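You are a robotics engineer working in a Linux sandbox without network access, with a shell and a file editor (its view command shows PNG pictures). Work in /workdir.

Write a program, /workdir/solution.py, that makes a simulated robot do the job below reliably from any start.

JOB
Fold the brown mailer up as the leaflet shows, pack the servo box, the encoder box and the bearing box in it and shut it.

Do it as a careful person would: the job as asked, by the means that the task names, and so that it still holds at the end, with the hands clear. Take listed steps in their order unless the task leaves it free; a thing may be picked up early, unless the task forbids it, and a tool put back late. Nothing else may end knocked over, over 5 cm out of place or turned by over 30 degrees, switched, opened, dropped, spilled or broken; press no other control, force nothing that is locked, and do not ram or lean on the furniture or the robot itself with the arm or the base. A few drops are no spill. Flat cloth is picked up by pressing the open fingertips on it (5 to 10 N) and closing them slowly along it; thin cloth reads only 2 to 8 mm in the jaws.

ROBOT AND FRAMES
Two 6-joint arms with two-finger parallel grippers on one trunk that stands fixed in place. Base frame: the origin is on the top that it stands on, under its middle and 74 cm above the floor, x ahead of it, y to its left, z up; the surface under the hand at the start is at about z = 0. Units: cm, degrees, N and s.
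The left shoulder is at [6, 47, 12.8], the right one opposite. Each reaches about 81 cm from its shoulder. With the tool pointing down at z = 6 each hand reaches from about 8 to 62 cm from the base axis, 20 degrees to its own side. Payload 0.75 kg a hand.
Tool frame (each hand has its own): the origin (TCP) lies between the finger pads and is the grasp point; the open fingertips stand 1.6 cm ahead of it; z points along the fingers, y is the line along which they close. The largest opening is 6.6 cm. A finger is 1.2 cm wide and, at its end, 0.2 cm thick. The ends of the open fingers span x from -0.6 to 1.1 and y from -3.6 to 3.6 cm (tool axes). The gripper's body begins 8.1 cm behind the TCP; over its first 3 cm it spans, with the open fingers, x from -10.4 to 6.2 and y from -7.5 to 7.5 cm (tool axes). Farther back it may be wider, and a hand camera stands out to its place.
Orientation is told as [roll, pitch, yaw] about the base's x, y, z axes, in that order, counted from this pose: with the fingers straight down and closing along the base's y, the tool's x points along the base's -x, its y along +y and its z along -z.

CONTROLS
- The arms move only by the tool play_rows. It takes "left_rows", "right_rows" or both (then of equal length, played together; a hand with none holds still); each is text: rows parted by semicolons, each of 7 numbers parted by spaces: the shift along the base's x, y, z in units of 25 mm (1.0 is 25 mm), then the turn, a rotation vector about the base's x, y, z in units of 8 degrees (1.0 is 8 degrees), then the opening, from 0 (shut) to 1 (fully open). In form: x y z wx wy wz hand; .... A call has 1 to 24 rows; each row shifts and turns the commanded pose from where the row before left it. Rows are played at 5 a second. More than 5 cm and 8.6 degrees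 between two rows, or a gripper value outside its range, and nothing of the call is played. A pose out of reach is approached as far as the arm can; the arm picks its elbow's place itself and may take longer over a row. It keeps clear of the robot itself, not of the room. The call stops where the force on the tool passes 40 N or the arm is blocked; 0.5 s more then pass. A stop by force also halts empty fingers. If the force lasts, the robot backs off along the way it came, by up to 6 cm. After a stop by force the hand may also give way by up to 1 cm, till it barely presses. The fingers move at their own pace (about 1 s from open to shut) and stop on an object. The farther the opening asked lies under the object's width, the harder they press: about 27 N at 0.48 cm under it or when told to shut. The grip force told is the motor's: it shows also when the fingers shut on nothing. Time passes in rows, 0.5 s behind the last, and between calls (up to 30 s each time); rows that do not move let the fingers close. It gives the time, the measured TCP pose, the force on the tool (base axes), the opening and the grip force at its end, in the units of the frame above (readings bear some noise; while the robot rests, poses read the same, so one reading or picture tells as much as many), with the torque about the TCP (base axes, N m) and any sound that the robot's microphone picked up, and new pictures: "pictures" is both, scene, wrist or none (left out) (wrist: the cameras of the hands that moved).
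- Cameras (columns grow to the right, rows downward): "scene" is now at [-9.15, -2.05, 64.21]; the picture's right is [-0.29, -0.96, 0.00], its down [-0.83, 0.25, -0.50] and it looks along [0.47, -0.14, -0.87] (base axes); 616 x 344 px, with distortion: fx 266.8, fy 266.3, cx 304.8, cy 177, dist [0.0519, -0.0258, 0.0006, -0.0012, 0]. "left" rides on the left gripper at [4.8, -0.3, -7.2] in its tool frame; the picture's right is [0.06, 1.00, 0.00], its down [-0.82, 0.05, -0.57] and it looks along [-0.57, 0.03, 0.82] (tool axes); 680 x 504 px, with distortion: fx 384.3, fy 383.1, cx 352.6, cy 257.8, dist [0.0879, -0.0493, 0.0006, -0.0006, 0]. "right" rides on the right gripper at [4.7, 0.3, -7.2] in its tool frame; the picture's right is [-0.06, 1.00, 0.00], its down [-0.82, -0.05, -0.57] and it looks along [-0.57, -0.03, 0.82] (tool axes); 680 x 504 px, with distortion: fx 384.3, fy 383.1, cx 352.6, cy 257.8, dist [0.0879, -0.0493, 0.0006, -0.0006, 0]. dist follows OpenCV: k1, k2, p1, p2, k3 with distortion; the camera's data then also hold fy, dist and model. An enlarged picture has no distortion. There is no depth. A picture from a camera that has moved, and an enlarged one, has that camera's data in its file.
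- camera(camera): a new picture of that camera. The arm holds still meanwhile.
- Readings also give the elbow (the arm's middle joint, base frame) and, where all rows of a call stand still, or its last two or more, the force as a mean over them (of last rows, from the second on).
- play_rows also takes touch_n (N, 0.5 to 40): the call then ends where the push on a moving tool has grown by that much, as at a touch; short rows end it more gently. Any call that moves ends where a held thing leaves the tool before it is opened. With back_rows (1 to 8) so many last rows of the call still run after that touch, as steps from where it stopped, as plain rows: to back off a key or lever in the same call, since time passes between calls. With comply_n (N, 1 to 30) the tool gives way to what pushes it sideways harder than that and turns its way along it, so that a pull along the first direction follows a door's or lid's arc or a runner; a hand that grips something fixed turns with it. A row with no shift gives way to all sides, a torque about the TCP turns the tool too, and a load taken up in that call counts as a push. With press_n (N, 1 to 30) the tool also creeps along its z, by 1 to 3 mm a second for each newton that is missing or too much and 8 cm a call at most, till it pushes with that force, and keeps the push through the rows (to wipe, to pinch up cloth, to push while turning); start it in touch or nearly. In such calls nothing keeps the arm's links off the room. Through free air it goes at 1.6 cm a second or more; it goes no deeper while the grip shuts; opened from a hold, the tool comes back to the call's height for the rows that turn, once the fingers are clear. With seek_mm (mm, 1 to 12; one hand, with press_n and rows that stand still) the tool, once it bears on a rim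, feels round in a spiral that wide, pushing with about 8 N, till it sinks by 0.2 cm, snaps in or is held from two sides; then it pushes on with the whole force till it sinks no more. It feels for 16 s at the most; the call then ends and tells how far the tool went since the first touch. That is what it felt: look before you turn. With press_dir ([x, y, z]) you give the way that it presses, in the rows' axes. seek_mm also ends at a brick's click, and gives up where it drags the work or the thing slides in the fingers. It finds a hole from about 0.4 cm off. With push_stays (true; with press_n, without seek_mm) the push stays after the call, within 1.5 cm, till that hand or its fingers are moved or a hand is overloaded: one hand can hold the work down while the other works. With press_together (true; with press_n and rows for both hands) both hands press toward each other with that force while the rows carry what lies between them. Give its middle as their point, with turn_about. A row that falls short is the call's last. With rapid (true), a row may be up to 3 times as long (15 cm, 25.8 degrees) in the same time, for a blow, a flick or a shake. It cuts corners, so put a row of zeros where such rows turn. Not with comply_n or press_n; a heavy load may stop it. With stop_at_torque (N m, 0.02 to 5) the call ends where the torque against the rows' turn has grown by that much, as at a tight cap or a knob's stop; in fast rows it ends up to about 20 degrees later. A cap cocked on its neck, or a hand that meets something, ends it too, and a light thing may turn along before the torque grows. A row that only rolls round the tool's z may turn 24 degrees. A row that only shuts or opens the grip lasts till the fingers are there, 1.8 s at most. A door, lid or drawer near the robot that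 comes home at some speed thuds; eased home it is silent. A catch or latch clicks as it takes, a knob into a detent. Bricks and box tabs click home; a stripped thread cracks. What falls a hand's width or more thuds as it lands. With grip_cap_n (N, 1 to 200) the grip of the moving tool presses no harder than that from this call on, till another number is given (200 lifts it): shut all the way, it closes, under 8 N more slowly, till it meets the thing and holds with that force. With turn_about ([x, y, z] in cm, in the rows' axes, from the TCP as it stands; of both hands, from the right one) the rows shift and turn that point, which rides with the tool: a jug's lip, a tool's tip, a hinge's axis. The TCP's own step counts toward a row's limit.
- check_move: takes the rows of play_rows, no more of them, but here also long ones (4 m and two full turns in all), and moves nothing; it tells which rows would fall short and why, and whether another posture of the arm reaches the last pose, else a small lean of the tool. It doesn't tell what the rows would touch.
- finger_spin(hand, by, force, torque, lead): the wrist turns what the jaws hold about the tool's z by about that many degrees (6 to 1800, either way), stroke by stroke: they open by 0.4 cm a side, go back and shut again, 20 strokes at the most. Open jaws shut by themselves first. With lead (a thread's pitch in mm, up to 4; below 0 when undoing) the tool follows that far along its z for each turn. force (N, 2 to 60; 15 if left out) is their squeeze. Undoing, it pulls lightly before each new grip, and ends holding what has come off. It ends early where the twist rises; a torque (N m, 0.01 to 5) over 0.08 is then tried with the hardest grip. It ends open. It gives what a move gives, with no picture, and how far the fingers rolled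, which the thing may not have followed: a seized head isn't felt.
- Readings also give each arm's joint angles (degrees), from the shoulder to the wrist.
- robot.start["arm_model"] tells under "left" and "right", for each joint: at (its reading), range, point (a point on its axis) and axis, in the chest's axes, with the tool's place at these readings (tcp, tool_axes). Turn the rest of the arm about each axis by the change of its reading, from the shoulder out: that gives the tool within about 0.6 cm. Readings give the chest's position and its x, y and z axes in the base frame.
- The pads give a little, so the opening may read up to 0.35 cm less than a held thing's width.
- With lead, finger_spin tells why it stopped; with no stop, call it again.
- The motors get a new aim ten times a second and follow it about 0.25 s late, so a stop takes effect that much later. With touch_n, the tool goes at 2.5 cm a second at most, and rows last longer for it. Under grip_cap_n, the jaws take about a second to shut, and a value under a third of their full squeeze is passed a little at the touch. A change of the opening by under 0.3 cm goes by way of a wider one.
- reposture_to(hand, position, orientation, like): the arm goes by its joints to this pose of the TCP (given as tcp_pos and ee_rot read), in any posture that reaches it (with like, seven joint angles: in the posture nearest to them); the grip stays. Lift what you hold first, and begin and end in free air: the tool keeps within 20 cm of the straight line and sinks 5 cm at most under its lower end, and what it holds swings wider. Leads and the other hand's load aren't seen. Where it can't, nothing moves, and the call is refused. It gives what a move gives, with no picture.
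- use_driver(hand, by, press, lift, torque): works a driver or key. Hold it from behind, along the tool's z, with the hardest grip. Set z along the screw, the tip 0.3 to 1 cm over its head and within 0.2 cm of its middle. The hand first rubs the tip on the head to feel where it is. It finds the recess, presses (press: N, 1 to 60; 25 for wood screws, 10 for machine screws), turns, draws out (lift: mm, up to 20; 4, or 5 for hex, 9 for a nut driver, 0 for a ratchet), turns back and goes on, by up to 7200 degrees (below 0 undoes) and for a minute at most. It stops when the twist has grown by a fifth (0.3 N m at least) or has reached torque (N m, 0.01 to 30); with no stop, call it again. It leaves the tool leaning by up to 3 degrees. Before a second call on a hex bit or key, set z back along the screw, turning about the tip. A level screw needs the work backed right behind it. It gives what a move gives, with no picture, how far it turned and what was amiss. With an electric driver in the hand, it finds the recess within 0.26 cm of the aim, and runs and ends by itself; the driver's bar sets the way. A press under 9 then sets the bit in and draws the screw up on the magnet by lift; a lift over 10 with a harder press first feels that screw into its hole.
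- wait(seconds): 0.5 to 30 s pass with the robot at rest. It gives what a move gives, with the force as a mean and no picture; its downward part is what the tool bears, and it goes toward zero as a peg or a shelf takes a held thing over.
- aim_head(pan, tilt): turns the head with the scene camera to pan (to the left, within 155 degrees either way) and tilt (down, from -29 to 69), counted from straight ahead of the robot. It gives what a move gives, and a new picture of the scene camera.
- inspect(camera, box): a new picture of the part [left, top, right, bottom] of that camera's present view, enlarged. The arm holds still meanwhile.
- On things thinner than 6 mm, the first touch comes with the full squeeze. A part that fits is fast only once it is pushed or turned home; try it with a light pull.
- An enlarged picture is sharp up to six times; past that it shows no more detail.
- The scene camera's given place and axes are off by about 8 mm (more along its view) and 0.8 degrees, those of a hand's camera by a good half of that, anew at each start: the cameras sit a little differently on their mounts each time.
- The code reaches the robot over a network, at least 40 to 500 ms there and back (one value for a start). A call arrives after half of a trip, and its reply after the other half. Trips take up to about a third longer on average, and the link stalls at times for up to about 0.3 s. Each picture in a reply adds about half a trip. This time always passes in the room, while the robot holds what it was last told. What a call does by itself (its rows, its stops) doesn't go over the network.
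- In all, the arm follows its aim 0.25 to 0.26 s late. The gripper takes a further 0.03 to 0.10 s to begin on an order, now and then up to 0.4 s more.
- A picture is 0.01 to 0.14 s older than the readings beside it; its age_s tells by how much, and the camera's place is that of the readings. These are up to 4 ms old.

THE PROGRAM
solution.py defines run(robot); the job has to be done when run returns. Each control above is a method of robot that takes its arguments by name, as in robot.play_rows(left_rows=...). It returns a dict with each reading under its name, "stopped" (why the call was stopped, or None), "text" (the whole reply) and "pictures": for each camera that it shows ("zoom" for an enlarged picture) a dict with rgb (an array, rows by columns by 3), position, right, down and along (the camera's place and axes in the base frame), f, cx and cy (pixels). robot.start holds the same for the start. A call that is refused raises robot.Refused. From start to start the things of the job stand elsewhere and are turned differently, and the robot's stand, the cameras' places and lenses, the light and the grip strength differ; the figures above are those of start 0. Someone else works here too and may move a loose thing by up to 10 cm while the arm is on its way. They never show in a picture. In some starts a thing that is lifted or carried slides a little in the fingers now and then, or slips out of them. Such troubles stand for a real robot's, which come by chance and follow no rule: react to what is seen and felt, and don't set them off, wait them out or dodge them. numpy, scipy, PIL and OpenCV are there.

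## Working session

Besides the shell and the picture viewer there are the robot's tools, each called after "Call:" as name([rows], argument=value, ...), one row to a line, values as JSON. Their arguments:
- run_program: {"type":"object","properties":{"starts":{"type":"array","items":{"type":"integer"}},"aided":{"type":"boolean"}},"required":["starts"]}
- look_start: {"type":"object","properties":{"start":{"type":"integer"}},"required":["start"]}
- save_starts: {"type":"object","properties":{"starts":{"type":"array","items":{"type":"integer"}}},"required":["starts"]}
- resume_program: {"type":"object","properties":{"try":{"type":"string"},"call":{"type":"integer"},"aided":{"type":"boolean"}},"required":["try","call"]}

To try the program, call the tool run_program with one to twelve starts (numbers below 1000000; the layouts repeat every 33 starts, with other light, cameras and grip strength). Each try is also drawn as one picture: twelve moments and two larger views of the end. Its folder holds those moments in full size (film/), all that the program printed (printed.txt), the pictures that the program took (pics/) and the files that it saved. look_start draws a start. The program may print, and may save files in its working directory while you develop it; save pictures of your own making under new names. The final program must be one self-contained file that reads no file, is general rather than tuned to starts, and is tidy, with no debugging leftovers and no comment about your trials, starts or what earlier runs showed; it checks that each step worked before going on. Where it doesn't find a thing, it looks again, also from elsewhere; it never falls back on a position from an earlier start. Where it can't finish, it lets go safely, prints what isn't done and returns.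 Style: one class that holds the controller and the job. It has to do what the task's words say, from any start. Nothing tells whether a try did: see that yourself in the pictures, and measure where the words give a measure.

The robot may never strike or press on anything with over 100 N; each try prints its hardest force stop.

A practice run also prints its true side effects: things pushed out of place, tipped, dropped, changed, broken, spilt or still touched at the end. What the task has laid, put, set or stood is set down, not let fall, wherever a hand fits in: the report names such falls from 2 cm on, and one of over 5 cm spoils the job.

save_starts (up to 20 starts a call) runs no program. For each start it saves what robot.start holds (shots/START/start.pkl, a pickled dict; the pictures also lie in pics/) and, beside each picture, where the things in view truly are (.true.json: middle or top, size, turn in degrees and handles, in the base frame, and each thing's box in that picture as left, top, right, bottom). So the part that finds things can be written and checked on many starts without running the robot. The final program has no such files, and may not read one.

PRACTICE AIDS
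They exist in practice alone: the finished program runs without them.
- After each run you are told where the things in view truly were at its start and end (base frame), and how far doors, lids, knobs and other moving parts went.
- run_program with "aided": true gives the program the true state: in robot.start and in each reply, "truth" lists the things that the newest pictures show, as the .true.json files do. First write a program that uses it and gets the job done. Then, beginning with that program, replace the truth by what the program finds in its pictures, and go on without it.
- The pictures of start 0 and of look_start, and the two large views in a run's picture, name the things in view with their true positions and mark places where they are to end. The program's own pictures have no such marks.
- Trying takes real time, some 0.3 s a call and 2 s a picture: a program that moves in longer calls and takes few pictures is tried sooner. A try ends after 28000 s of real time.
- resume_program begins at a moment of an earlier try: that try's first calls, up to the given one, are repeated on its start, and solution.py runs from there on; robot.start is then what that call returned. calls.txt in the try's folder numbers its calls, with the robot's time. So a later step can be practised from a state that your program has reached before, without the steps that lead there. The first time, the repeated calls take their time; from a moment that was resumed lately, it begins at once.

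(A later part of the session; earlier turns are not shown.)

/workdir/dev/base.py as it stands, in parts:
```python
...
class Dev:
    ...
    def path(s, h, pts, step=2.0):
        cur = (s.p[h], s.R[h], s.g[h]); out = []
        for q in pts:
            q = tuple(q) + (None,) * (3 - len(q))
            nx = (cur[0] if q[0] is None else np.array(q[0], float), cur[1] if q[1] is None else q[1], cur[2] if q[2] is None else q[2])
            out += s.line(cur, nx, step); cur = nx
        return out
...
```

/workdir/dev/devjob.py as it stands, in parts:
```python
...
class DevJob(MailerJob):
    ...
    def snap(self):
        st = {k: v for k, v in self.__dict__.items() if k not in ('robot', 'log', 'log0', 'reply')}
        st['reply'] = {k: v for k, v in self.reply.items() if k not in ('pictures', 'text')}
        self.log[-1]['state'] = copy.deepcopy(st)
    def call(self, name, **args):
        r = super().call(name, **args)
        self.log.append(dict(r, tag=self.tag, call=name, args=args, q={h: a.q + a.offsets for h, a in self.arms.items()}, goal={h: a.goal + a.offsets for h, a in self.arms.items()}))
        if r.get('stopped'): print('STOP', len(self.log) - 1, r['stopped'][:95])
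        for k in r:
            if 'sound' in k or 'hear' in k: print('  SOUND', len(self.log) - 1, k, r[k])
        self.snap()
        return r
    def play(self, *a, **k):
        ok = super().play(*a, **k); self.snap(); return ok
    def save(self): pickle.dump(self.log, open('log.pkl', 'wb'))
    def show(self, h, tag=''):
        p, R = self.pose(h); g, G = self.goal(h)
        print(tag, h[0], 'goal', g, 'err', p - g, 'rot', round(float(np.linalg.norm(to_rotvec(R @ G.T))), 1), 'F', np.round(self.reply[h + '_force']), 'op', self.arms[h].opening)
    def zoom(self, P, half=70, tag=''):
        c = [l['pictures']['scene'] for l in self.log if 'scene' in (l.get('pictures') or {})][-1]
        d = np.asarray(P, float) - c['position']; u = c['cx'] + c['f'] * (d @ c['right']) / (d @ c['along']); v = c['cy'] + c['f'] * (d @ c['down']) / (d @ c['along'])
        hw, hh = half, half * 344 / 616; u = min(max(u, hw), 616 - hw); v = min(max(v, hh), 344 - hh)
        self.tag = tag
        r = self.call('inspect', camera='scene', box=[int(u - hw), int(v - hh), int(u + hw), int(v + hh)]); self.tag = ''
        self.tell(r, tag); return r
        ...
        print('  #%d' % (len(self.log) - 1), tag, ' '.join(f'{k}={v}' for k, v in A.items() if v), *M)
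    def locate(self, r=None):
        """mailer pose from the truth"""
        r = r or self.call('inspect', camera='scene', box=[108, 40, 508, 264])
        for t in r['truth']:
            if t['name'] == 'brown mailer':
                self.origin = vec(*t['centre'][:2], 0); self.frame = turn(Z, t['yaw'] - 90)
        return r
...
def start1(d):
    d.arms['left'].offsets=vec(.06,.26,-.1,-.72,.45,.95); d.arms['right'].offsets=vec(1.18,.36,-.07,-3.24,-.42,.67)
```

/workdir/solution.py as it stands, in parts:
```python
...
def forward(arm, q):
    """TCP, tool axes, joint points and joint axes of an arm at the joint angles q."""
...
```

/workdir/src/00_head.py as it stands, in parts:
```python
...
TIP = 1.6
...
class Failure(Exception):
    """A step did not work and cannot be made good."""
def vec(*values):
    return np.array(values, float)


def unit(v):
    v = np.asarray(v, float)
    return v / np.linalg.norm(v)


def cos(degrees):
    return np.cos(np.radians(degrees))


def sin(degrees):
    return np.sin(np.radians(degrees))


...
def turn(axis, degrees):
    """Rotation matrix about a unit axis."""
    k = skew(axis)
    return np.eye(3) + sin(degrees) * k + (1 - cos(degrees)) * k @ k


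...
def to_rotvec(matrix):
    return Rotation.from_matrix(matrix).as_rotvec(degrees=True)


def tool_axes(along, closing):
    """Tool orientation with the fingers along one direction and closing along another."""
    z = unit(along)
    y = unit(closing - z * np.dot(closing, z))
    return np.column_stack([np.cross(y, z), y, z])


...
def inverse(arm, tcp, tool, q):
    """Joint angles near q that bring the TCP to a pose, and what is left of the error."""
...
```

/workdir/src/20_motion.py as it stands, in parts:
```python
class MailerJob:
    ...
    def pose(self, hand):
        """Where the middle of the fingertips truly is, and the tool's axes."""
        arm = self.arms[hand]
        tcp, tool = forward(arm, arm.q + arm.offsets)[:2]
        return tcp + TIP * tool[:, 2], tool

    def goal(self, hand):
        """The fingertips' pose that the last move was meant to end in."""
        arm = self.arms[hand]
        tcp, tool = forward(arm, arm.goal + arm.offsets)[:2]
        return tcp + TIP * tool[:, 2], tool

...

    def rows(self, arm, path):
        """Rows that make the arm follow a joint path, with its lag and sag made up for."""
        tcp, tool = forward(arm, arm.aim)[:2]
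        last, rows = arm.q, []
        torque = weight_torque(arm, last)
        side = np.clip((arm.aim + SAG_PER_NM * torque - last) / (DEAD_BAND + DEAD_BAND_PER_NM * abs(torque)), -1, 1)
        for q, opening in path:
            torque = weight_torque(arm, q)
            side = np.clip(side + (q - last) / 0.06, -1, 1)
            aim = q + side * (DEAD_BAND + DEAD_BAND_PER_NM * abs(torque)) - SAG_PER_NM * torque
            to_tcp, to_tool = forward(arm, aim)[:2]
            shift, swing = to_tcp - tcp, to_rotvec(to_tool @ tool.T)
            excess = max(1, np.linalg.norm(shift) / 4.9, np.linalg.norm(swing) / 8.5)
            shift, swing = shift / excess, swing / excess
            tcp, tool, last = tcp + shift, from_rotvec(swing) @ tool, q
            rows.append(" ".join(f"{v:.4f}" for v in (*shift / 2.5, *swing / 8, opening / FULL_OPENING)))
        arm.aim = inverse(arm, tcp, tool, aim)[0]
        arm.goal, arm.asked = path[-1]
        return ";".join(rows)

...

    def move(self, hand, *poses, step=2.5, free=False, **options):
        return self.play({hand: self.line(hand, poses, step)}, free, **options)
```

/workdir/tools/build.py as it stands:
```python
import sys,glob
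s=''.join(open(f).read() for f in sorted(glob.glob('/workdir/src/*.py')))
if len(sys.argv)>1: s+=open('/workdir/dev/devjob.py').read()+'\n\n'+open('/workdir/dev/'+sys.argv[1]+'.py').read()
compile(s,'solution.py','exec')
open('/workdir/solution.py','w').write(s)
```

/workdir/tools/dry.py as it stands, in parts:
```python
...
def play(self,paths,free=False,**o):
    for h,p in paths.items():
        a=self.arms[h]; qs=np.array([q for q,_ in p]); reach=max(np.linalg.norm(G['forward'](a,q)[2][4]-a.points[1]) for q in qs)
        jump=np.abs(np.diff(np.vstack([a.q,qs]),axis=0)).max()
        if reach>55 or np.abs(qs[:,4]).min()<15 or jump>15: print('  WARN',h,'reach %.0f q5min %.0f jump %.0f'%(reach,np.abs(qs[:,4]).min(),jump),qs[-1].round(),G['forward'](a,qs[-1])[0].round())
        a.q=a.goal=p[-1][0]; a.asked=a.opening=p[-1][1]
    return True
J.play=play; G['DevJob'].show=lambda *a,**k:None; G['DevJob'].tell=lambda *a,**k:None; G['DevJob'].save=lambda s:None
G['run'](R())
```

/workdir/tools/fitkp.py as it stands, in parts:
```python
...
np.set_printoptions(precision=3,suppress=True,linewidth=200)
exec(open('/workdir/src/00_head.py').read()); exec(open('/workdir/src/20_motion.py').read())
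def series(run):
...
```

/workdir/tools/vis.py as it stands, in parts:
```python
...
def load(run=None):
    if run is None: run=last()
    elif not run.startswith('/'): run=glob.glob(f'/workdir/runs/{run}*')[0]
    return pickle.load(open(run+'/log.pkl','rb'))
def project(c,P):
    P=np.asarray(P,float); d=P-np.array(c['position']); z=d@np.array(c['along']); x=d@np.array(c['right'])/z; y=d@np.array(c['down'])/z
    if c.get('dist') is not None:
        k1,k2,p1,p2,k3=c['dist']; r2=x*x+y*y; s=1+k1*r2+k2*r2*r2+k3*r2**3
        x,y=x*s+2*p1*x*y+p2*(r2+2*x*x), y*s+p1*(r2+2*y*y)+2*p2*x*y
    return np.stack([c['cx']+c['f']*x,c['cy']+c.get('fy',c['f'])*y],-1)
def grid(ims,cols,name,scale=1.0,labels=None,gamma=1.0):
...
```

Call:
run_program(starts=[1], aided=true)

```text
start 1: the program ran to its end; ended at 56 s after 35 calls; force stops 2, the hardest at 40 N; side effects: none; picture: runs/021_start1/film.png
truly, at the start (base frame, cm): brown mailer middle [19.6, -4.1, 0.2], turned 90.0 degrees; servo box middle [28.1, -50.8, 0.9], turned 49.0 degrees; brown mailer inside top [19.2, -4.2, 0.3], turned 90.0 degrees; encoder box middle [31.8, 18.3, 0.8], turned 112.0 degrees; bearing box middle [1.8, 20.1, 0.8], turned 39.0 degrees; brown mailer right front ear middle [29.6, 9.4, 0.2], turned to -0.0 degrees (shut 90.0, open 0.0); brown mailer right outer wall middle [19.4, 10.4, 0.2], turned to -0.0 degrees (shut 90.0, open 0.0); brown mailer front wall middle [29.8, -4.1, 0.2], turned to 0.0 degrees (shut 90.0, open 0.0); brown mailer right wall top middle [19.4, 14.3, 0.2], turned to 0.0 degrees (shut 90.0, open 0.0); brown mailer left front ear middle [29.8, -17.6, 0.2], turned to -0.0 degrees (shut 90.0, open 0.0); brown mailer right inner wall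 middle [19.4, 18.3, 0.2], turned to 0.0 degrees (shut 90.0, open 0.0); brown mailer left inner wall middle [19.7, -26.6, 0.2], turned to 0.0 degrees (shut 90.0, open 0.0); brown mailer left wall top middle [19.7, -22.6, 0.2], turned to 0.0 degrees (shut 90.0, open 0.0); brown mailer left outer wall middle [19.7, -18.6, 0.2], turned to 0.0 degrees (shut 90.0, open 0.0); brown mailer right back ear middle [9.3, 9.3, 0.2], turned to 0.0 degrees (shut 90.0, open 0.0); brown mailer back wall middle [9.2, -4.2, 0.2], turned to -0.0 degrees (shut 90.0, open 0.0)
truly, at the end (base frame, cm): brown mailer middle [19.5, -2.5, 0.2], turned 91.0 degrees; servo box middle [28.1, -50.8, 0.9], turned 49.0 degrees; encoder box middle [31.8, 18.3, 0.8], turned 111.0 degrees; bearing box middle [1.8, 20.1, 0.8], turned 39.0 degrees; brown mailer left outer wall middle [19.6, -17.0, 0.2], turned to 0.0 degrees (shut 90.0, open 0.0); brown mailer front wall middle [29.8, -2.4, 0.2], turned to 0.0 degrees (shut 90.0, open 0.0); brown mailer back wall middle [9.2, -2.6, 0.2], turned to -0.0 degrees (shut 90.0, open 0.0); brown mailer left front ear middle [29.8, -15.9, 0.2], turned to 0.0 degrees (shut 90.0, open 0.0); brown mailer left back ear middle [9.4, -16.1, 0.2], turned to 0.6 degrees (shut 90.0, open 0.0); brown mailer left inner wall middle [19.7, -24.9, 0.3], turned to 0.9 degrees (shut 90.0, open 0.0); brown mailer left wall top middle [19.7, -21.0, 0.2], turned to 0.8 degrees (shut 90.0, open 0.0); brown mailer right outer wall middle [19.3, 12.0, 0.2], turned to 0.0 degrees (shut 90.0, open 0.0); brown mailer right front ear middle [29.5, 11.1, 0.2], turned to 0.0 degrees (shut 90.0, open 0.0); brown mailer right back ear middle [9.2, 10.9, 0.2], turned to 0.0 degrees (shut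 90.0, open 0.0); brown mailer lid middle [-1.0, -2.7, 0.2], turned to 0.0 degrees (shut 90.0, open 0.0); brown mailer left lid wing middle [-0.9, -15.1, 0.2], turned to 0.1 degrees (shut 90.0, open 0.0)
truly, parts that move: brown mailer right front ear turns from 90 (shut) to 0 (open) degrees: -0 at the start, -0 to -0 on the way, 0 at the end; brown mailer right outer wall turns from 90 (shut) to 0 (open) degrees: -0 at the start, -0 to -0 on the way, 0 at the end; brown mailer front wall turns from 90 (shut) to 0 (open) degrees: 0 at the start, 0 to 0.1 on the way, 0 at the end; brown mailer right wall top turns from 90 (shut) to 0 (open) degrees: 0 at the start, 0 to 0 on the way, 0 at the end; brown mailer left front ear turns from 90 (shut) to 0 (open) degrees: -0 at the start, -0 to -0 on the way, 0 at the end; brown mailer right inner wall turns from 90 (shut) to 0 (open) degrees: 0 at the start, 0 to 0 on the way, 0 at the end; brown mailer left inner wall turns from 90 (shut) to 0 (open) degrees: 0 at the start, 0 to 1 on the way, 0.9 at the end; brown mailer left wall top turns from 90 (shut) to 0 (open) degrees: 0 at the start, 0 to 0.8 on the way, 0.8 at the end
 l goal [19.6 -7.1 -0.1] err [ 0.18 -0.36  1.08] rot 1.4 F [ 2. -3. 14.] op 6.0
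PRY right 0 -25.9 15 pad 0.8
 r goal [ 19.6  -27.82   0.76] err [-0.1  -0.22  0.17] rot 0.2 F [  0. -13.  35.] op 6.59
  z0 0.01
STOP 10 stopped in row 3 (right hand): the force on the tool passed its limit at 40 N (the readings are
 r goal [ 19.53 -28.03   0.9 ] err [0. 0. 0.] rot 0.0 F [ 3. -0. 12.] op 6.59
 r goal [ 19.6  -23.17   6.55] err [-0.02 -0.05 -0.15] rot 0.2 F [-6. -8. -2.] op 6.59
  #12 held Lwalltop=1 Linner=1 ([19.5, -3.5, 0.2], 91.0, 0)
  #14 free Linner=1 Lwalltop=1 ([19.5, -3.5, 0.2], 91.0, 0)
PRY right -9.75 -16.75 15 pad 0.8
 r goal [ 10.   -17.84   0.76] err [-0.11 -0.1   0.27] rot 0.3 F [ -2. -20.  21.] op 6.59
  z0 0.12
STOP 20 stopped in row 8 (right hand): the force on the tool passed its limit at 40 N (the readings are
 r goal [  9.88 -17.75   0.92] err [0. 0. 0.] rot 0.0 F [0. 7. 4.] op 6.59
 r goal [  9.93 -13.71   5.75] err [-0.01 -0.18 -0.21] rot 0.5 F [ -1. -12.  -1.] op 6.59
  #22 held Lbackear=1 Lwalltop=1 Linner=1 ([19.7, -3.1, 0.2], 89.0, 0)
  #24 free Lbackear=1 Lwalltop=1 Linner=1 ([19.7, -3.1, 0.2], 89.0, 0)
PRY right 9.75 -16.75 45 side 0.8
 r goal [ 29.14 -20.88  -0.01] err [ 0.21 -0.02  0.09] rot 0.3 F [-6. -6.  6.] op 0.01
  z0 -0.06
 r goal [ 29.16 -19.48   0.08] err [ 0.21 -0.01  0.1 ] rot 0.6 F [-7. -6.  4.] op 0.01
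 r goal [ 29.21 -16.75   4.81] err [ 0.23 -0.01  0.08] rot 0.4 F [  1.  -0. -10.] op 0.01
  #32 held Lwalltop=1 Linner=1 Lbackear=1 ([19.5, -2.5, 0.2], 91.0, 0)
  #34 free Lbackear=1 Linner=1 Lwalltop=1 ([19.5, -2.5, 0.2], 91.0, 0)
```

```bash
cd /workdir; cat > tools/tr.py <<'E'
import sys; sys.path.insert(0,'/workdir/tools')
from vis import *
np.set_printoptions(precision=2,suppress=True,linewidth=200)
L=load(sys.argv[1]); a,b=int(sys.argv[2]),int(sys.argv[3]); hs=sys.argv[4:] or ['left','right']
for k in range(a,min(b+1,len(L))):
    l=L[k]; M=[(t['centre'][:2],t['yaw'],t['tilt']) for t in l.get('truth',[]) if t['name']=='brown mailer']
    print(k,l['call'][:4],*[f"{h[0]} {l[h+'_tcp_pos']} F{np.round(l[h+'_force']).astype(int)}" for h in hs if h+'_tcp_pos' in l],*M)
E
python3 tools/tr.py 021 3 31
```

```text
3 play l [19.44, -6.56, 3.04] F[ 0 -4  6] r [41.85, -32.01, 20.74] F[1 1 1] ([19.6, -4.1], 90.0, 0)
4 play l [19.6, -6.86, 2.66] F[ 2 -3 14] r [41.84, -32.01, 20.74] F[2 0 0] ([19.6, -4.5], 90.0, 0)
5 insp ([19.6, -4.5], 90.0, 0)
6 play l [19.6, -6.87, 2.65] F[ 0  1 14] r [19.4, -29.47, 9.44] F[9 5 1] ([19.6, -4.5], 90.0, 0)
7 play l [19.6, -6.87, 2.65] F[ 1  2 15] r [19.37, -29.21, 4.7] F[ 1 -1  6] ([19.6, -4.5], 90.0, 0)
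8 play l [19.6, -6.87, 2.65] F[ 1  3 14] r [19.47, -28.47, 3.29] F[ 0 -2  7] ([19.6, -4.5], 90.0, 0)
9 play l [19.6, -6.87, 2.65] F[-1  2 14] r [19.46, -28.24, 2.72] F[  0 -13  35] ([19.6, -4.5], 90.0, 0)
10 play l [19.61, -6.88, 2.67] F[ 1 -2  3] r [19.48, -28.22, 2.7] F[ 3  0 12] ([19.6, -4.5], 90.0, 0)
11 play l [19.63, -6.88, 2.71] F[ 0 -1  0] r [19.37, -23.44, 8.21] F[-6 -8 -2] ([19.5, -3.5], 91.0, 0)
12 insp ([19.5, -3.5], 91.0, 0)
13 play l [19.63, -6.88, 2.71] F[1 0 2] r [19.1, -31.03, 13.25] F[ 0  3 -9] ([19.5, -3.5], 91.0, 0)
14 insp ([19.5, -3.5], 91.0, 0)
15 insp ([19.5, -3.5], 91.0, 0)
16 play l [19.63, -6.88, 2.71] F[ 1 -1  0] r [9.93, -20.09, 9.72] F[ -1 -10  -1] ([19.5, -3.5], 91.0, 0)
17 play l [19.62, -6.88, 2.71] F[ 1 -1  0] r [9.82, -19.61, 4.49] F[1 1 8] ([19.5, -3.5], 91.0, 0)
18 play l [19.62, -6.89, 2.71] F[ 0 -1  1] r [9.95, -18.6, 3.46] F[-3 -8  3] ([19.5, -3.5], 91.0, 0)
19 play l [19.62, -6.89, 2.71] F[ 1 -2  0] r [9.9, -18.4, 2.73] F[ -2 -20  21] ([19.5, -3.5], 91.0, 0)
20 play l [19.62, -6.89, 2.73] F[ 0  2 -1] r [9.87, -18.17, 2.64] F[0 7 4] ([19.5, -3.5], 91.0, 0)
21 play l [19.63, -6.9, 2.74] F[ 0  1 -1] r [9.79, -14.32, 7.29] F[ -1 -12  -1] ([19.7, -3.1], 89.0, 0)
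22 insp ([19.7, -3.1], 89.0, 0)
23 play l [19.63, -6.9, 2.74] F[0 1 0] r [9.42, -22.29, 12.13] F[ 0 12  0] ([19.7, -3.1], 89.0, 0)
24 insp ([19.7, -3.1], 89.0, 0)
25 insp ([19.7, -3.1], 89.0, 0)
26 play l [19.63, -6.9, 2.74] F[0 0 0] r [29.66, -23.32, 9.49] F[-10  -4   1] ([19.7, -3.1], 89.0, 0)
27 play l [19.63, -6.9, 2.74] F[0 0 0] r [30.05, -23.07, 3.94] F[ 1 -1  6] ([19.7, -3.1], 89.0, 0)
28 play l [19.63, -6.9, 2.74] F[0 0 0] r [30.17, -22.47, 2.65] F[-7 -6  5] ([19.7, -3.1], 89.0, 0)
29 play l [19.63, -6.9, 2.74] F[0 0 0] r [30.31, -22.12, 1.82] F[-6 -6  6] ([19.7, -3.1], 89.0, 0)
30 play l [19.63, -6.9, 2.74] F[ 0  0 -1] r [30.33, -20.71, 1.92] F[-7 -6  4] ([19.5, -2.5], 91.0, 0)
31 play l [19.63, -6.9, 2.74] F[0 1 0] r [30.21, -17.92, 6.7] F[  1   0 -10] ([19.5, -2.5], 91.0, 0)
```

```bash
cd /workdir
cat > dev/e9.py <<'E'
def run(robot):
    d = DevJob(robot); start1(d)
    try:
        cam=unit(vec(-.57,.03,.82))
        L=tool_axes([0,-cos(5),sin(5)],X)
        if L[2,0]<0: L=L@np.diag([-1.,-1,1])
        L=tool_axes([0,-cos(25),-sin(25)],X)
        if L[2,0]>0: L=L@np.diag([-1.,-1,1])
        d.move('left',([25,5,9],L,6.6),free=True)
        for yaw in (0,90):
            for op in (0,6.6):
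                d.move('right',([25,-15,12],turn(Z,yaw)@tool_axes(-Z,Y),op),([25,-15,12],),([25,-15,12],),free=True)
                d.call('wait',seconds=1); d.tag=f'{yaw} {op}'; d.call('camera',camera='left'); d.tag=''
    finally: d.save()
E
python3 tools/build.py e9; python3 tools/dry.py
```

```text
  WARN left reach 54 q5min 17 jump 23 [  50.    9.  132.  116.   40. -142.] [25.  7. 10.]
```

Call:
run_program(starts=[1], aided=true)

```text
start 1: the program ran to its end; ended at 22 s after 13 calls; force stops 0; side effects: none; picture: runs/022_start1/film.png
truly, at the start (base frame, cm): brown mailer middle [19.6, -4.1, 0.2], turned 90.0 degrees; servo box middle [28.1, -50.8, 0.9], turned 49.0 degrees; brown mailer inside top [19.2, -4.2, 0.3], turned 90.0 degrees; encoder box middle [31.8, 18.3, 0.8], turned 112.0 degrees; bearing box middle [1.8, 20.1, 0.8], turned 39.0 degrees; brown mailer right front ear middle [29.6, 9.4, 0.2], turned to -0.0 degrees (shut 90.0, open 0.0); brown mailer right outer wall middle [19.4, 10.4, 0.2], turned to -0.0 degrees (shut 90.0, open 0.0); brown mailer front wall middle [29.8, -4.1, 0.2], turned to 0.0 degrees (shut 90.0, open 0.0); brown mailer right wall top middle [19.4, 14.3, 0.2], turned to 0.0 degrees (shut 90.0, open 0.0); brown mailer left front ear middle [29.8, -17.6, 0.2], turned to -0.0 degrees (shut 90.0, open 0.0); brown mailer right inner wall middle [19.4, 18.3, 0.2], turned to 0.0 degrees (shut 90.0, open 0.0); brown mailer left inner wall middle [19.7, -26.6, 0.2], turned to 0.0 degrees (shut 90.0, open 0.0); brown mailer left wall top middle [19.7, -22.6, 0.2], turned to 0.0 degrees (shut 90.0, open 0.0); brown mailer left outer wall middle [19.7, -18.6, 0.2], turned to 0.0 degrees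 (shut 90.0, open 0.0); brown mailer right back ear middle [9.3, 9.3, 0.2], turned to 0.0 degrees (shut 90.0, open 0.0); brown mailer back wall middle [9.2, -4.2, 0.2], turned to -0.0 degrees (shut 90.0, open 0.0)
truly, at the end (base frame, cm): brown mailer middle [19.6, -4.1, 0.2], turned 90.0 degrees; servo box middle [28.1, -50.8, 0.9], turned 49.0 degrees; brown mailer inside top [19.2, -4.2, 0.3], turned 90.0 degrees; encoder box middle [31.8, 18.3, 0.8], turned 112.0 degrees; bearing box middle [1.8, 20.1, 0.8], turned 39.0 degrees; brown mailer right front ear middle [29.6, 9.4, 0.2], turned to -0.0 degrees (shut 90.0, open 0.0); brown mailer right outer wall middle [19.4, 10.4, 0.2], turned to -0.0 degrees (shut 90.0, open 0.0); brown mailer right wall top middle [19.4, 14.3, 0.2], turned to 0.0 degrees (shut 90.0, open 0.0); brown mailer front wall middle [29.8, -4.1, 0.2], turned to 0.0 degrees (shut 90.0, open 0.0); brown mailer left front ear middle [29.8, -17.6, 0.2], turned to -0.0 degrees (shut 90.0, open 0.0); brown mailer left outer wall middle [19.7, -18.6, 0.2], turned to 0.0 degrees (shut 90.0, open 0.0); brown mailer right inner wall middle [19.4, 18.3, 0.2], turned to 0.0 degrees (shut 90.0, open 0.0); brown mailer left wall top middle [19.7, -22.6, 0.2], turned to 0.0 degrees (shut 90.0, open 0.0); brown mailer right back ear middle [9.3, 9.3, 0.2], turned to 0.0 degrees (shut 90.0, open 0.0); brown mailer left inner wall middle [19.7, -26.6, 0.2], turned to 0.0 degrees (shut 90.0, open 0.0); brown mailer left back ear middle [9.5, -17.7, 0.2], turned to 0.0 degrees (shut 90.0, open 0.0)
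truly, parts that move: brown mailer right front ear turns from 90 (shut) to 0 (open) degrees: -0 at the start, -0 to -0 on the way, -0 at the end; brown mailer right outer wall turns from 90 (shut) to 0 (open) degrees: -0 at the start, -0 to -0 on the way, -0 at the end; brown mailer front wall turns from 90 (shut) to 0 (open) degrees: 0 at the start, 0 to 0 on the way, 0 at the end; brown mailer right wall top turns from 90 (shut) to 0 (open) degrees: 0 at the start, 0 to 0 on the way, 0 at the end; brown mailer left front ear turns from 90 (shut) to 0 (open) degrees: -0 at the start, -0 to -0 on the way, -0 at the end; brown mailer right inner wall turns from 90 (shut) to 0 (open) degrees: 0 at the start, 0 to 0 on the way, 0 at the end; brown mailer left inner wall turns from 90 (shut) to 0 (open) degrees: 0 at the start, 0 to 0 on the way, 0 at the end; brown mailer left wall top turns from 90 (shut) to 0 (open) degrees: 0 at the start, 0 to 0 on the way, 0 at the end
```

```bash
cd /workdir; cat > /tmp/a.py <<'E'
import sys,pickle,cv2,numpy as np
G={}; exec(open('/workdir/solution.py').read(),G); globals().update(G)
sys.path.insert(0,'/workdir/tools'); import vis
L=vis.load('022'); ims=[]
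for l in L:
    if l['call']!='camera': continue
    st=l['state']; aL,aR=st['arms']['left'],st['arms']['right']; c=dict(l['pictures']['left'])
    p0,R0=forward(aL,aL.q)[:2]; p1,R1=forward(aL,aL.q+aL.offsets)[:2]; dR=R1@R0.T
    c['position']=p1+dR@(np.array(c['position'])-p0)
    for k in('right','down','along'): c[k]=dR@np.array(c[k])
    p,R=forward(aR,aR.q+aR.offsets)[:2]; tip=p+1.6*R[:,2]
    u=R[:,0] if l['tag'].startswith('0') else R[:,1]
    s=20; U,V=np.meshgrid(np.arange(-12*s,12*s)/s,np.arange(17*s,-2*s,-1)/s)
    px=vis.project(c,tip+U[...,None]*u-V[...,None]*R[:,2]).astype(np.float32)
    im=cv2.remap(c['rgb'],px[...,0],px[...,1],cv2.INTER_CUBIC); im=(255*(im/255.)**0.55).astype(np.uint8)
    for k in range(-12,13,2):
        for j in range(0,17,2): cv2.circle(im,((k+12)*s,(17-j)*s),2 if k and j else 3,(255,0,0) if k and j else (0,255,0),-1)
    ims.append(im)
vis.grid(ims,2,'hand',1.0,labels=['x shut','x open','y shut','y open'])
E
python3 /tmp/a.py
```

```text
(no output)
```

View /workdir/view/hand.png

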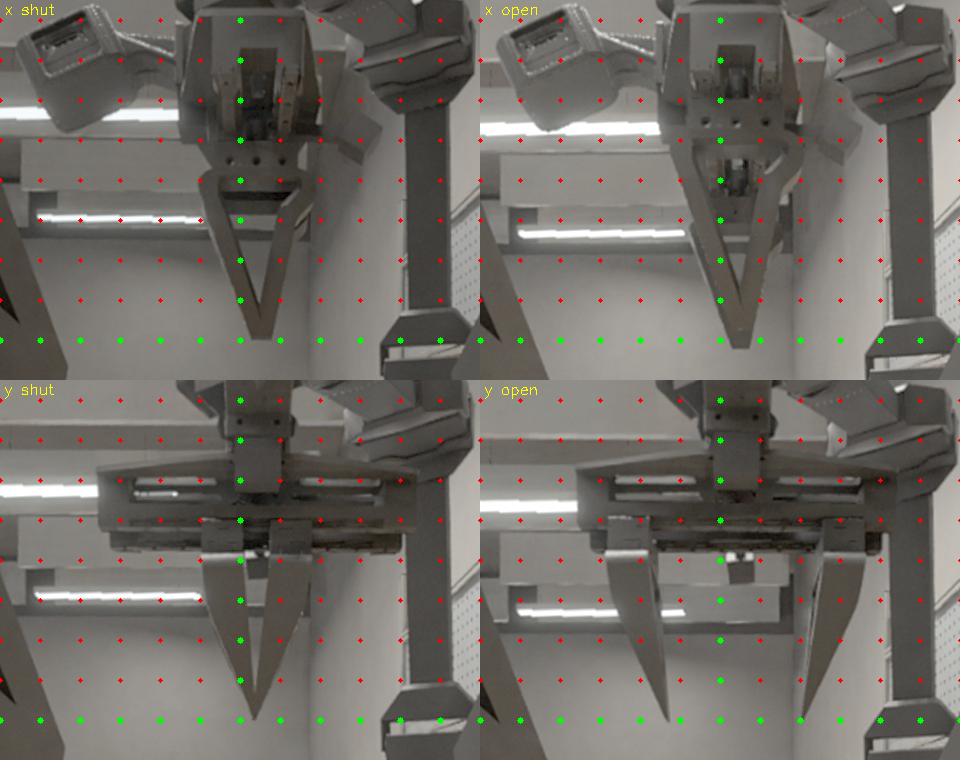

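```bash
cd /workdir
cat > src/10_model.py <<'E'
CARD = 0.3
WALL_X, EAR_Y, SIDE_Y, TOP_Y, INNER_Y, END_Y = 6.65, 10.5, 10.82, 18.15, 18.81, 25.9
FRONT_X, LID_X, TUCK_X, WING_Y = 13.9, -14.0, -26.85, 9.67
SIDES = {"left": 1, "right": -1}


def blank_panels():
    """The panels of the flat blank: parent, a point of the crease, the way out from it, and outline."""
    def mirrored(half):
        return half + [(x, -y) for x, y in half[::-1]]

    def across(half):
        return half + [(-x, y) for x, y in half[::-1]]

    notch = [(FRONT_X - 1.05 * cos(a), 1.05 * sin(a)) for a in (15, 50, 90)]
    panels = {
        "floor": (None, (0, 0), (1, 0), mirrored([(WALL_X, SIDE_Y), (-WALL_X, SIDE_Y)])),
        "front": ("floor", (WALL_X, 0), (1, 0), mirrored(notch + [(FRONT_X, EAR_Y), (WALL_X, EAR_Y)])),
        "back": ("floor", (-WALL_X, 0), (-1, 0), mirrored([(-WALL_X, EAR_Y), (LID_X, EAR_Y)])),
        "lid": ("back", (LID_X, 0), (-1, 0), mirrored([(LID_X, WING_Y), (TUCK_X, WING_Y)])),
        "tuck": ("lid", (TUCK_X, 0), (-1, 0),
                 mirrored([(TUCK_X, 9.25), (-31.6, 9.25), (-32.6, 8.98), (-33.33, 8.25), (-33.6, 7.25)]))}
    ear = [(13.72, EAR_Y), (13.55, 14.25), (12.15, 16.75), (7.35, 16.75), (6.95, 16.35), (6.95, EAR_Y)]
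    wing = [(-14.2, WING_Y), (-14.4, 11.2), (-15.3, 12.6), (-17.0, 14.2), (-19.9, 16.1), (-24.2, 16.1), (-26.3, WING_Y)]
    tabs = [(6.35, INNER_Y), (6.1, END_Y), (4.75, END_Y), (4.6, 26.15), (2.4, 26.15), (2.25, END_Y)]
    for side, sign in SIDES.items():
        for name, parent, crease, outline in (
                ("front ear", "front", EAR_Y, ear), ("back ear", "back", EAR_Y, [(-x, y) for x, y in ear]),
                ("wing", "lid", WING_Y, wing), ("outer", "floor", SIDE_Y, across([(6.8, SIDE_Y), (6.8, TOP_Y)])),
                ("top", f"{side} outer", TOP_Y, across([(6.35, TOP_Y), (6.35, INNER_Y)])),
                ("inner", f"{side} top", INNER_Y, across(tabs))):
            panels[f"{side} {name}"] = (parent, (0, sign * crease), (0, sign), [(x, sign * y) for x, y in outline])
    return {name: SimpleNamespace(parent=parent, crease=vec(*crease, 0), axis=np.cross(vec(*way, 0), Z),
                                  outline=np.array(outline, float))
            for name, (parent, crease, way, outline) in panels.items()}


PANELS = blank_panels()


def panel_pose(state, name):
    """Rotation and shift that take a panel's middle plane from the flat blank to where it is.

    A state holds the floor's place under "x", "y" and "yaw", and each crease's angle under its panel's name.
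    """
    panel = PANELS[name]
    if panel.parent is None:
        return turn(Z, state["yaw"]), vec(state["x"], state["y"], CARD / 2)
    rot, shift = panel_pose(state, panel.parent)
    folded = rot @ turn(panel.axis, state[name])
    return folded, shift + (rot - folded) @ panel.crease


def on_panel(state, name, x, y, inside=0.0):
    """Base-frame place of a point of the flat blank, a given distance to the inside of its panel."""
    rot, shift = panel_pose(state, name)
    return shift + rot @ vec(x, y, inside)


def leaning(shaft, housing):
    """Tool axes with the wrist in one direction from the fingertips and the bulky housing toward another."""
    return tool_axes(-unit(shaft), np.cross(shaft, housing))


E
python3 - <<'E'
s=open('/workdir/dev/devjob.py').read()
i=s.index('    def locate(')
s=s[:i]+'''    def locate(self, r=None, tag=None):
        """mailer state from the truth"""
        r = r or self.call('inspect', camera='scene', box=[158, 30, 458, 198])
        if not hasattr(self, 'state'): self.state = dict.fromkeys(PANELS, 0.0)
        for t in r['truth']:
            if t['name'] == 'brown mailer': self.state.update(x=t['centre'][0], y=t['centre'][1], yaw=t['yaw'] - 90)
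            elif 'now' in t:
                n = t['name'][13:].replace('lid wing', 'wing').replace('wall top', 'top').replace(' wall', '').replace('tuck flap', 'tuck')
                n = n.replace('left', 'R').replace('right', 'left').replace('R', 'right')
                if n in PANELS: self.state[n] = t['now']
                else: print('??', n)
        if tag is not None: self.tell(r, tag)
        self.snap(); return r
    def tell(self, r, tag=''):
        A = {t['name'][13:].replace('right ', 'L').replace('left ', 'R').replace(' wall', '').replace(' ', ''): round(t['now']) for t in r.get('truth', []) if 'now' in t}
        M = [(t['centre'], t['yaw'], t['tilt']) for t in r.get('truth', []) if t['name'] == 'brown mailer']
        print('  #%d' % (len(self.log) - 1), tag, ' '.join(f'{k}={v}' for k, v in sorted(A.items()) if v), *M)
    def W(self, *p): return vec(self.state['x'], self.state['y'], 0) + self.D(*p)
    def D(self, *p): return turn(Z, self.state['yaw']) @ vec(*p)
    def hold(self, h, p, shaft, housing, depth=0.9, via=7):
        R = leaning(self.D(*shaft), self.D(*housing)); low = 0.6 * abs(R[2, 0]) + 0.2 * abs(R[2, 1]); p = self.W(*p, CARD + low)
        self.move(h, (p + via * Z, R, 0), (p + 1.0 * Z,), free=True); self.move(h, (p - depth * Z,), step=0.4)
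    def rise(self, h, dz=8, d=(0, 0, 0)):
        p = self.pose(h)[0]; self.move(h, (p + Z,), (p + dz * Z + vec(*d),), free=True)
def start1(d):
    d.arms['left'].offsets=vec(.06,.26,-.1,-.72,.45,.95); d.arms['right'].offsets=vec(1.18,.36,-.07,-3.24,-.42,.67)
'''
open('/workdir/dev/devjob.py','w').write(s)
E
cat > dev/e10.py <<'E'
def arc(d,hx,sg,r,a,y,o=0.5):
    """tip outside a panel hinged at x=hx that opens toward sg*x"""
    return d.W(hx+sg*(r*cos(a)+o*sin(a)),y,CARD/2+r*sin(a)-o*cos(a))
def run(robot):
    d = DevJob(robot); start1(d)
    try:
        r=d.call('aim_head',pan=0,tilt=69); d.locate(r)
        d.hold('right',(-4,0),(-.15,-.45,1),(1,0,0),0.7)
        d.move('right',(d.goal('right')[0]+vec(9,1.5,0),),step=0.6); d.rise('right'); d.locate(tag='dragged')
        # A
        d.hold('right',(-12.5,-8.5),(-.55,-.35,.76),(0,-1,0)); d.locate(tag='held')
        R=leaning(d.D(.5,.7,.52),d.D(0,-1,1))
        d.move('left',(d.W(15.8,7,8),R,0),(d.W(15.8,7,0),),(d.W(15.3,7,-2.8),),free=True)
        d.move('left',(d.W(12.4,7,-2.5),),(d.W(11.6,7,0.5),),step=0.5); d.locate(tag='under')
        for a0,a1 in ((5,45),(45,90),(90,120)):
            d.move('left',*[(arc(d,-6.65,1,17.8,a,7),) for a in range(a0,a1+1,5)],step=1.2); d.show('left'); d.zoom((25,0,5),130,f'A{a1}')
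        d.call('wait',seconds=20)
        d.move('left',*[(arc(d,-6.65,1,17.8,a,7),) for a in range(120,40,-5)],(d.W(14,12,16),),step=1.5); d.zoom((25,0,5),130,'free')
        d.rise('right',4,(-1,-2,0)); d.zoom((25,0,5),130,'released')
    finally: d.save()
E
python3 tools/build.py e10; sed -i "s/G\['DevJob'\].tell=/G['DevJob'].snap=lambda s:None; G['DevJob'].tell=/" tools/dry.py; python3 tools/dry.py 019 10
```

```text
Traceback (most recent call last):
  File "/workdir/tools/dry.py", line 20, in <module>
    G['run'](R())
    ~~~~~~~~^^^^^
  File "<string>", line 377, in run
  File "<string>", line 360, in hold
  File "<string>", line 288, in move
  File "<string>", line 241, in line
Failure: the right hand cannot reach [16.1 -9.8  7.6]
```

```bash
cd /workdir; python3 - <<'E'
s=open('/workdir/src/20_motion.py').read()
s=s.replace('''    def rows(self, arm, path):''','''    def posture(self, hand, tip, tool):
        """Joint angles, with the elbow up and the wrist bent down, that bring the fingertips to a pose."""
        arm = self.arms[hand]
        for roll in (0, 90, -90):
            q, error = inverse(arm, tip - TIP * tool[:, 2], tool, arm.at * vec(1, 1, 1, 0, 1, 0) + vec(0, 0, 0, roll, 0, 0))
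            if (q[4] + 180) % 360 < 180:
                q[3:] = q[3] + 180, -q[4], q[5] + 180
            q = (q - arm.offsets + 180) % 360 - 180
            if error < 0.05 and np.all((arm.limits[:, 0] < q) & (q < arm.limits[:, 1])):
                return q
        raise Failure(f"the {hand} hand cannot reach {np.round(tip, 1)}")

    def swing(self, hand, tip, tool, opening=None):
        """Joint path on which all joints turn evenly to a pose."""
        arm = self.arms[hand]
        start, end = arm.goal, self.posture(hand, np.asarray(tip, float), tool)
        poses = [forward(arm, start + (end - start) * share)[:2] for share in np.linspace(0, 1, 11)]
        pace = max(max(np.linalg.norm(b[0] - a[0]) / 3.5, np.linalg.norm(to_rotvec(b[1] @ a[1].T)) / 6.5)
                   for a, b in zip(poses, poses[1:]))
        count = int(np.ceil(max(10 * pace, np.abs(end - start).max() / 9, 1)))
        return [(start + (end - start) * k / count, arm.asked if opening is None else opening) for k in range(1, count + 1)]

    def rows(self, arm, path):''')
s=s.replace('''    def move(self, hand,''','''    def go(self, hand, tip, tool, opening=None):
        return self.play({hand: self.swing(hand, tip, tool, opening)}, free=True)

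    def move(self, hand,''')
open('/workdir/src/20_motion.py','w').write(s)
s=open('/workdir/dev/devjob.py').read()
s=s.replace("self.move(h, (p + via * Z, R, 0), (p + 1.0 * Z,), free=True)","self.go(h, p + via * Z, R, 0); self.move(h, (p + 1.0 * Z,), free=True)")
open('/workdir/dev/devjob.py','w').write(s)
s=open('/workdir/dev/e10.py').read()
s=s.replace("d.move('left',(d.W(15.8,7,8),R,0),(d.W(15.8,7,0),)","d.go('left',d.W(15.8,7,8),R,0); d.move('left',(d.W(15.8,7,0),)")
open('/workdir/dev/e10.py','w').write(s)
s=open('/workdir/tools/dry.py').read()
s=s.replace("        a.q=a.goal=","        if os.environ.get('V'): print('   ',h,qs[-1].round(),G['forward'](a,qs[-1])[0].round(),'minz %.1f'%min(G['forward'](a,q)[0][2] for q in qs),'reach %.0f'%reach)\n        a.q=a.goal=")
open('/workdir/tools/dry.py','w').write(s)
E
sed -i 's/if (q\[4\] + 180) % 360 < 180:/if sin(q[4]) < 0:/' src/20_motion.py
python3 tools/build.py e10; V=1 python3 tools/dry.py 019 10; python3 -c "
import pickle;L=pickle.load(open('/workdir/runs/022_start1/log.pkl','rb'));print(L[0]['arm_model']['right']['range'])"
```

```text
    right [ 66.  14. 102.   8.  39.  63.] [24. -2.  9.] minz 9.2 reach 48
    right [ 66.  20. 106.   9.  29.  61.] [25. -2.  3.] minz 3.2 reach 42
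    right [ 66.  22. 107.  10.  26.  61.] [25. -2.  1.] minz 1.5 reach 41
    right [56. 31. 92. 16. 34. 47.] [34. -0.  2.] minz 1.5 reach 46
    right [56. 24. 86. 13. 46. 51.] [33. -0. 10.] minz 2.6 reach 48
    right [  92.   -0.  129.  -53.   42. -146.] [ 16. -11.   9.] minz 7.8 reach 48
    right [  92.    9.  133.  -67.   37. -128.] [ 16. -11.   3.] minz 2.6 reach 31
    right [  92.   12.  133.  -72.   35. -122.] [ 16. -11.   1.] minz 0.8 reach 30
  WARN left reach 56 q5min 85 jump 7 [ 27.  46.  63.  59.  85. -86.] [45.  8.  9.]
    left [ 27.  46.  63.  59.  85. -86.] [45.  8.  9.] minz 9.2 reach 56
    left [ 28.  56.  66.  61.  78. -97.] [44.  8. -2.] minz -1.7 reach 54
    left [ 30.  47.  78.  63.  75. -99.] [41.  7.  2.] minz -1.6 reach 53
    left [ 33.  27.  89.  62.  77. -89.] [35.  7. 14.] minz 2.3 reach 50
    left [ 45.   7. 108.  65.  68. -84.] [23.  7. 19.] minz 13.5 reach 47
    left [ 57.  -1. 122.  72.  56. -86.] [14.  7. 17.] minz 16.9 reach 40
    left [ 23.  32.  72.  58.  90. -84.] [43. 13. 17.] minz 13.5 reach 52
    right [  94.    2.  136.  -62.   39. -132.] [ 15. -13.   5.] minz 1.8 reach 30
[[-175.0, 175.0], [-104.0, 70.0], [0.0, 0.0], [2.0, 178.0], [-175.0, 175.0], [-105.0, 126.0], [-175.0, 175.0]]
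```

Call:
run_program(starts=[1], aided=true)

```text
start 1: the program ran to its end; ended at 79 s after 28 calls; force stops 0; side effects: none; picture: runs/023_start1/film.png
truly, at the start (base frame, cm): brown mailer middle [19.6, -4.1, 0.2], turned 90.0 degrees; servo box middle [28.1, -50.8, 0.9], turned 49.0 degrees; brown mailer inside top [19.2, -4.2, 0.3], turned 90.0 degrees; encoder box middle [31.8, 18.3, 0.8], turned 112.0 degrees; bearing box middle [1.8, 20.1, 0.8], turned 39.0 degrees; brown mailer right front ear middle [29.6, 9.4, 0.2], turned to -0.0 degrees (shut 90.0, open 0.0); brown mailer right outer wall middle [19.4, 10.4, 0.2], turned to -0.0 degrees (shut 90.0, open 0.0); brown mailer front wall middle [29.8, -4.1, 0.2], turned to 0.0 degrees (shut 90.0, open 0.0); brown mailer right wall top middle [19.4, 14.3, 0.2], turned to 0.0 degrees (shut 90.0, open 0.0); brown mailer left front ear middle [29.8, -17.6, 0.2], turned to -0.0 degrees (shut 90.0, open 0.0); brown mailer right inner wall middle [19.4, 18.3, 0.2], turned to 0.0 degrees (shut 90.0, open 0.0); brown mailer left inner wall middle [19.7, -26.6, 0.2], turned to 0.0 degrees (shut 90.0, open 0.0); brown mailer left wall top middle [19.7, -22.6, 0.2], turned to 0.0 degrees (shut 90.0, open 0.0); brown mailer left outer wall middle [19.7, -18.6, 0.2], turned to 0.0 degrees (shut 90.0, open 0.0); brown mailer right back ear middle [9.3, 9.3, 0.2], turned to 0.0 degrees (shut 90.0, open 0.0); brown mailer back wall middle [9.2, -4.2, 0.2], turned to -0.0 degrees (shut 90.0, open 0.0)
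truly, at the end (base frame, cm): brown mailer middle [23.3, -0.3, 6.0], turned 98.0 degrees; servo box middle [28.1, -50.8, 0.9], turned 49.0 degrees; brown mailer inside top [23.0, -0.4, 5.7], turned 98.0 degrees; encoder box middle [36.1, 19.6, 0.8], turned 92.0 degrees; bearing box middle [1.8, 20.1, 0.8], turned 39.0 degrees; brown mailer left back ear middle [18.3, -14.7, 0.2], turned to 0.2 degrees (shut 90.0, open 0.0); brown mailer left lid wing middle [8.0, -15.0, 0.2], turned to 0.4 degrees (shut 90.0, open 0.0); brown mailer left outer wall middle [25.2, -14.7, 6.0], turned to 0.3 degrees (shut 90.0, open 0.0); brown mailer back wall middle [16.4, -1.3, 0.2], turned to 59.6 degrees (shut 90.0, open 0.0); brown mailer lid middle [6.3, -2.7, 0.2], turned to 0.3 degrees (shut 90.0, open 0.0); brown mailer left wall top middle [25.8, -18.7, 6.0], turned to -0.0 degrees (shut 90.0, open 0.0); brown mailer right front ear middle [26.4, 13.7, 14.8], turned to 0.2 degrees (shut 90.0, open 0.0); brown mailer left inner wall middle [26.3, -22.6, 6.0], turned to -0.0 degrees (shut 90.0, open 0.0); brown mailer front wall middle [28.3, 0.3, 14.9], turned to 1.4 degrees (shut 90.0, open 0.0); brown mailer left front ear middle [30.1, -13.0, 14.8], turned to 0.0 degrees (shut 90.0, open 0.0); brown mailer tuck flap middle [-3.4, -4.0, 0.2], turned to -0.0 degrees (shut 90.0, open 0.0)
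truly, parts that move: brown mailer right front ear turns from 90 (shut) to 0 (open) degrees: -0 at the start, -0 to 0.2 on the way, 0.2 at the end; brown mailer right outer wall turns from 90 (shut) to 0 (open) degrees: -0 at the start, -0.1 to -0 on the way, -0.1 at the end; brown mailer front wall turns from 90 (shut) to 0 (open) degrees: 0 at the start, 0 to 7.8 on the way, 1.4 at the end; brown mailer right wall top turns from 90 (shut) to 0 (open) degrees: 0 at the start, 0 to 0 on the way, 0 at the end; brown mailer left front ear turns from 90 (shut) to 0 (open) degrees: -0 at the start, -0 to -0 on the way, 0 at the end; brown mailer right inner wall turns from 90 (shut) to 0 (open) degrees: 0 at the start, 0 to 0 on the way, 0 at the end; brown mailer left inner wall turns from 90 (shut) to 0 (open) degrees: 0 at the start, 0 to 0 on the way, -0 at the end; brown mailer left wall top turns from 90 (shut) to 0 (open) degrees: 0 at the start, 0 to 0 on the way, -0 at the end
  #7 dragged  ([27.8, -1.9, 0.2], 91.0, 0)
  #12 held  ([27.9, -1.5, 0.2], 91.0, 0)
  #16 under back=8 front=3 ([27.5, -1.0, 1.1], 93.0, 8)
 l goal [33.42  6.32 12.38] err [0.35 0.05 0.15] rot 0.4 F [ 18. -10.  -3.] op 0.03
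  #18 A45 back=43 front=6 ([25.2, -0.6, 4.8], 95.0, 44)
 l goal [20.99  5.67 17.95] err [ 0.08  0.01 -0.01] rot 0.5 F [ 15. -12.   0.] op 0.03
  #20 A90 back=85 front=4 ([20.9, -0.9, 6.8], 96.0, 85)
 l goal [12.04  5.2  15.82] err [ 0.44 -0.08  0.35] rot 1.1 F [ 12. -10.   3.] op 0.03
  #22 A120 Router=-2 back=113 front=8 lid=1 ([17.5, -1.2, 6.3], 97.0, 113)
  #26 free back=62 front=1 ([23.0, -0.3, 6.1], 98.0, 62)
  #28 released back=60 front=1 ([23.3, -0.3, 6.0], 98.0, 60)
```

```bash
cd /workdir; cat > tools/pics.py <<'E'
"""pics.py run [first last] : grid of the tagged pictures of a run"""
import sys; sys.path.insert(0,'/workdir/tools')
from vis import *
L=load(sys.argv[1]); ks=[int(k) for k in sys.argv[2].split(',')] if len(sys.argv)>2 and sys.argv[2]!='-' else [k for k,l in enumerate(L) if l['tag'] and k and l.get('pictures')]
sc=float(sys.argv[3]) if len(sys.argv)>3 else 0.7; cols=int(sys.argv[4]) if len(sys.argv)>4 else 3
ims=[];lab=[]
for k in ks:
    for n,p in (L[k].get('pictures') or {}).items(): ims.append(p['rgb']); lab.append(f"{k} {L[k]['tag']}")
grid(ims,cols,'p',sc,lab,0.8); print(lab)
E
python3 tools/pics.py 023 18,20,22,28 0.75 2
```

```text
['18 A45', '20 A90', '22 A120', '28 released']
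```

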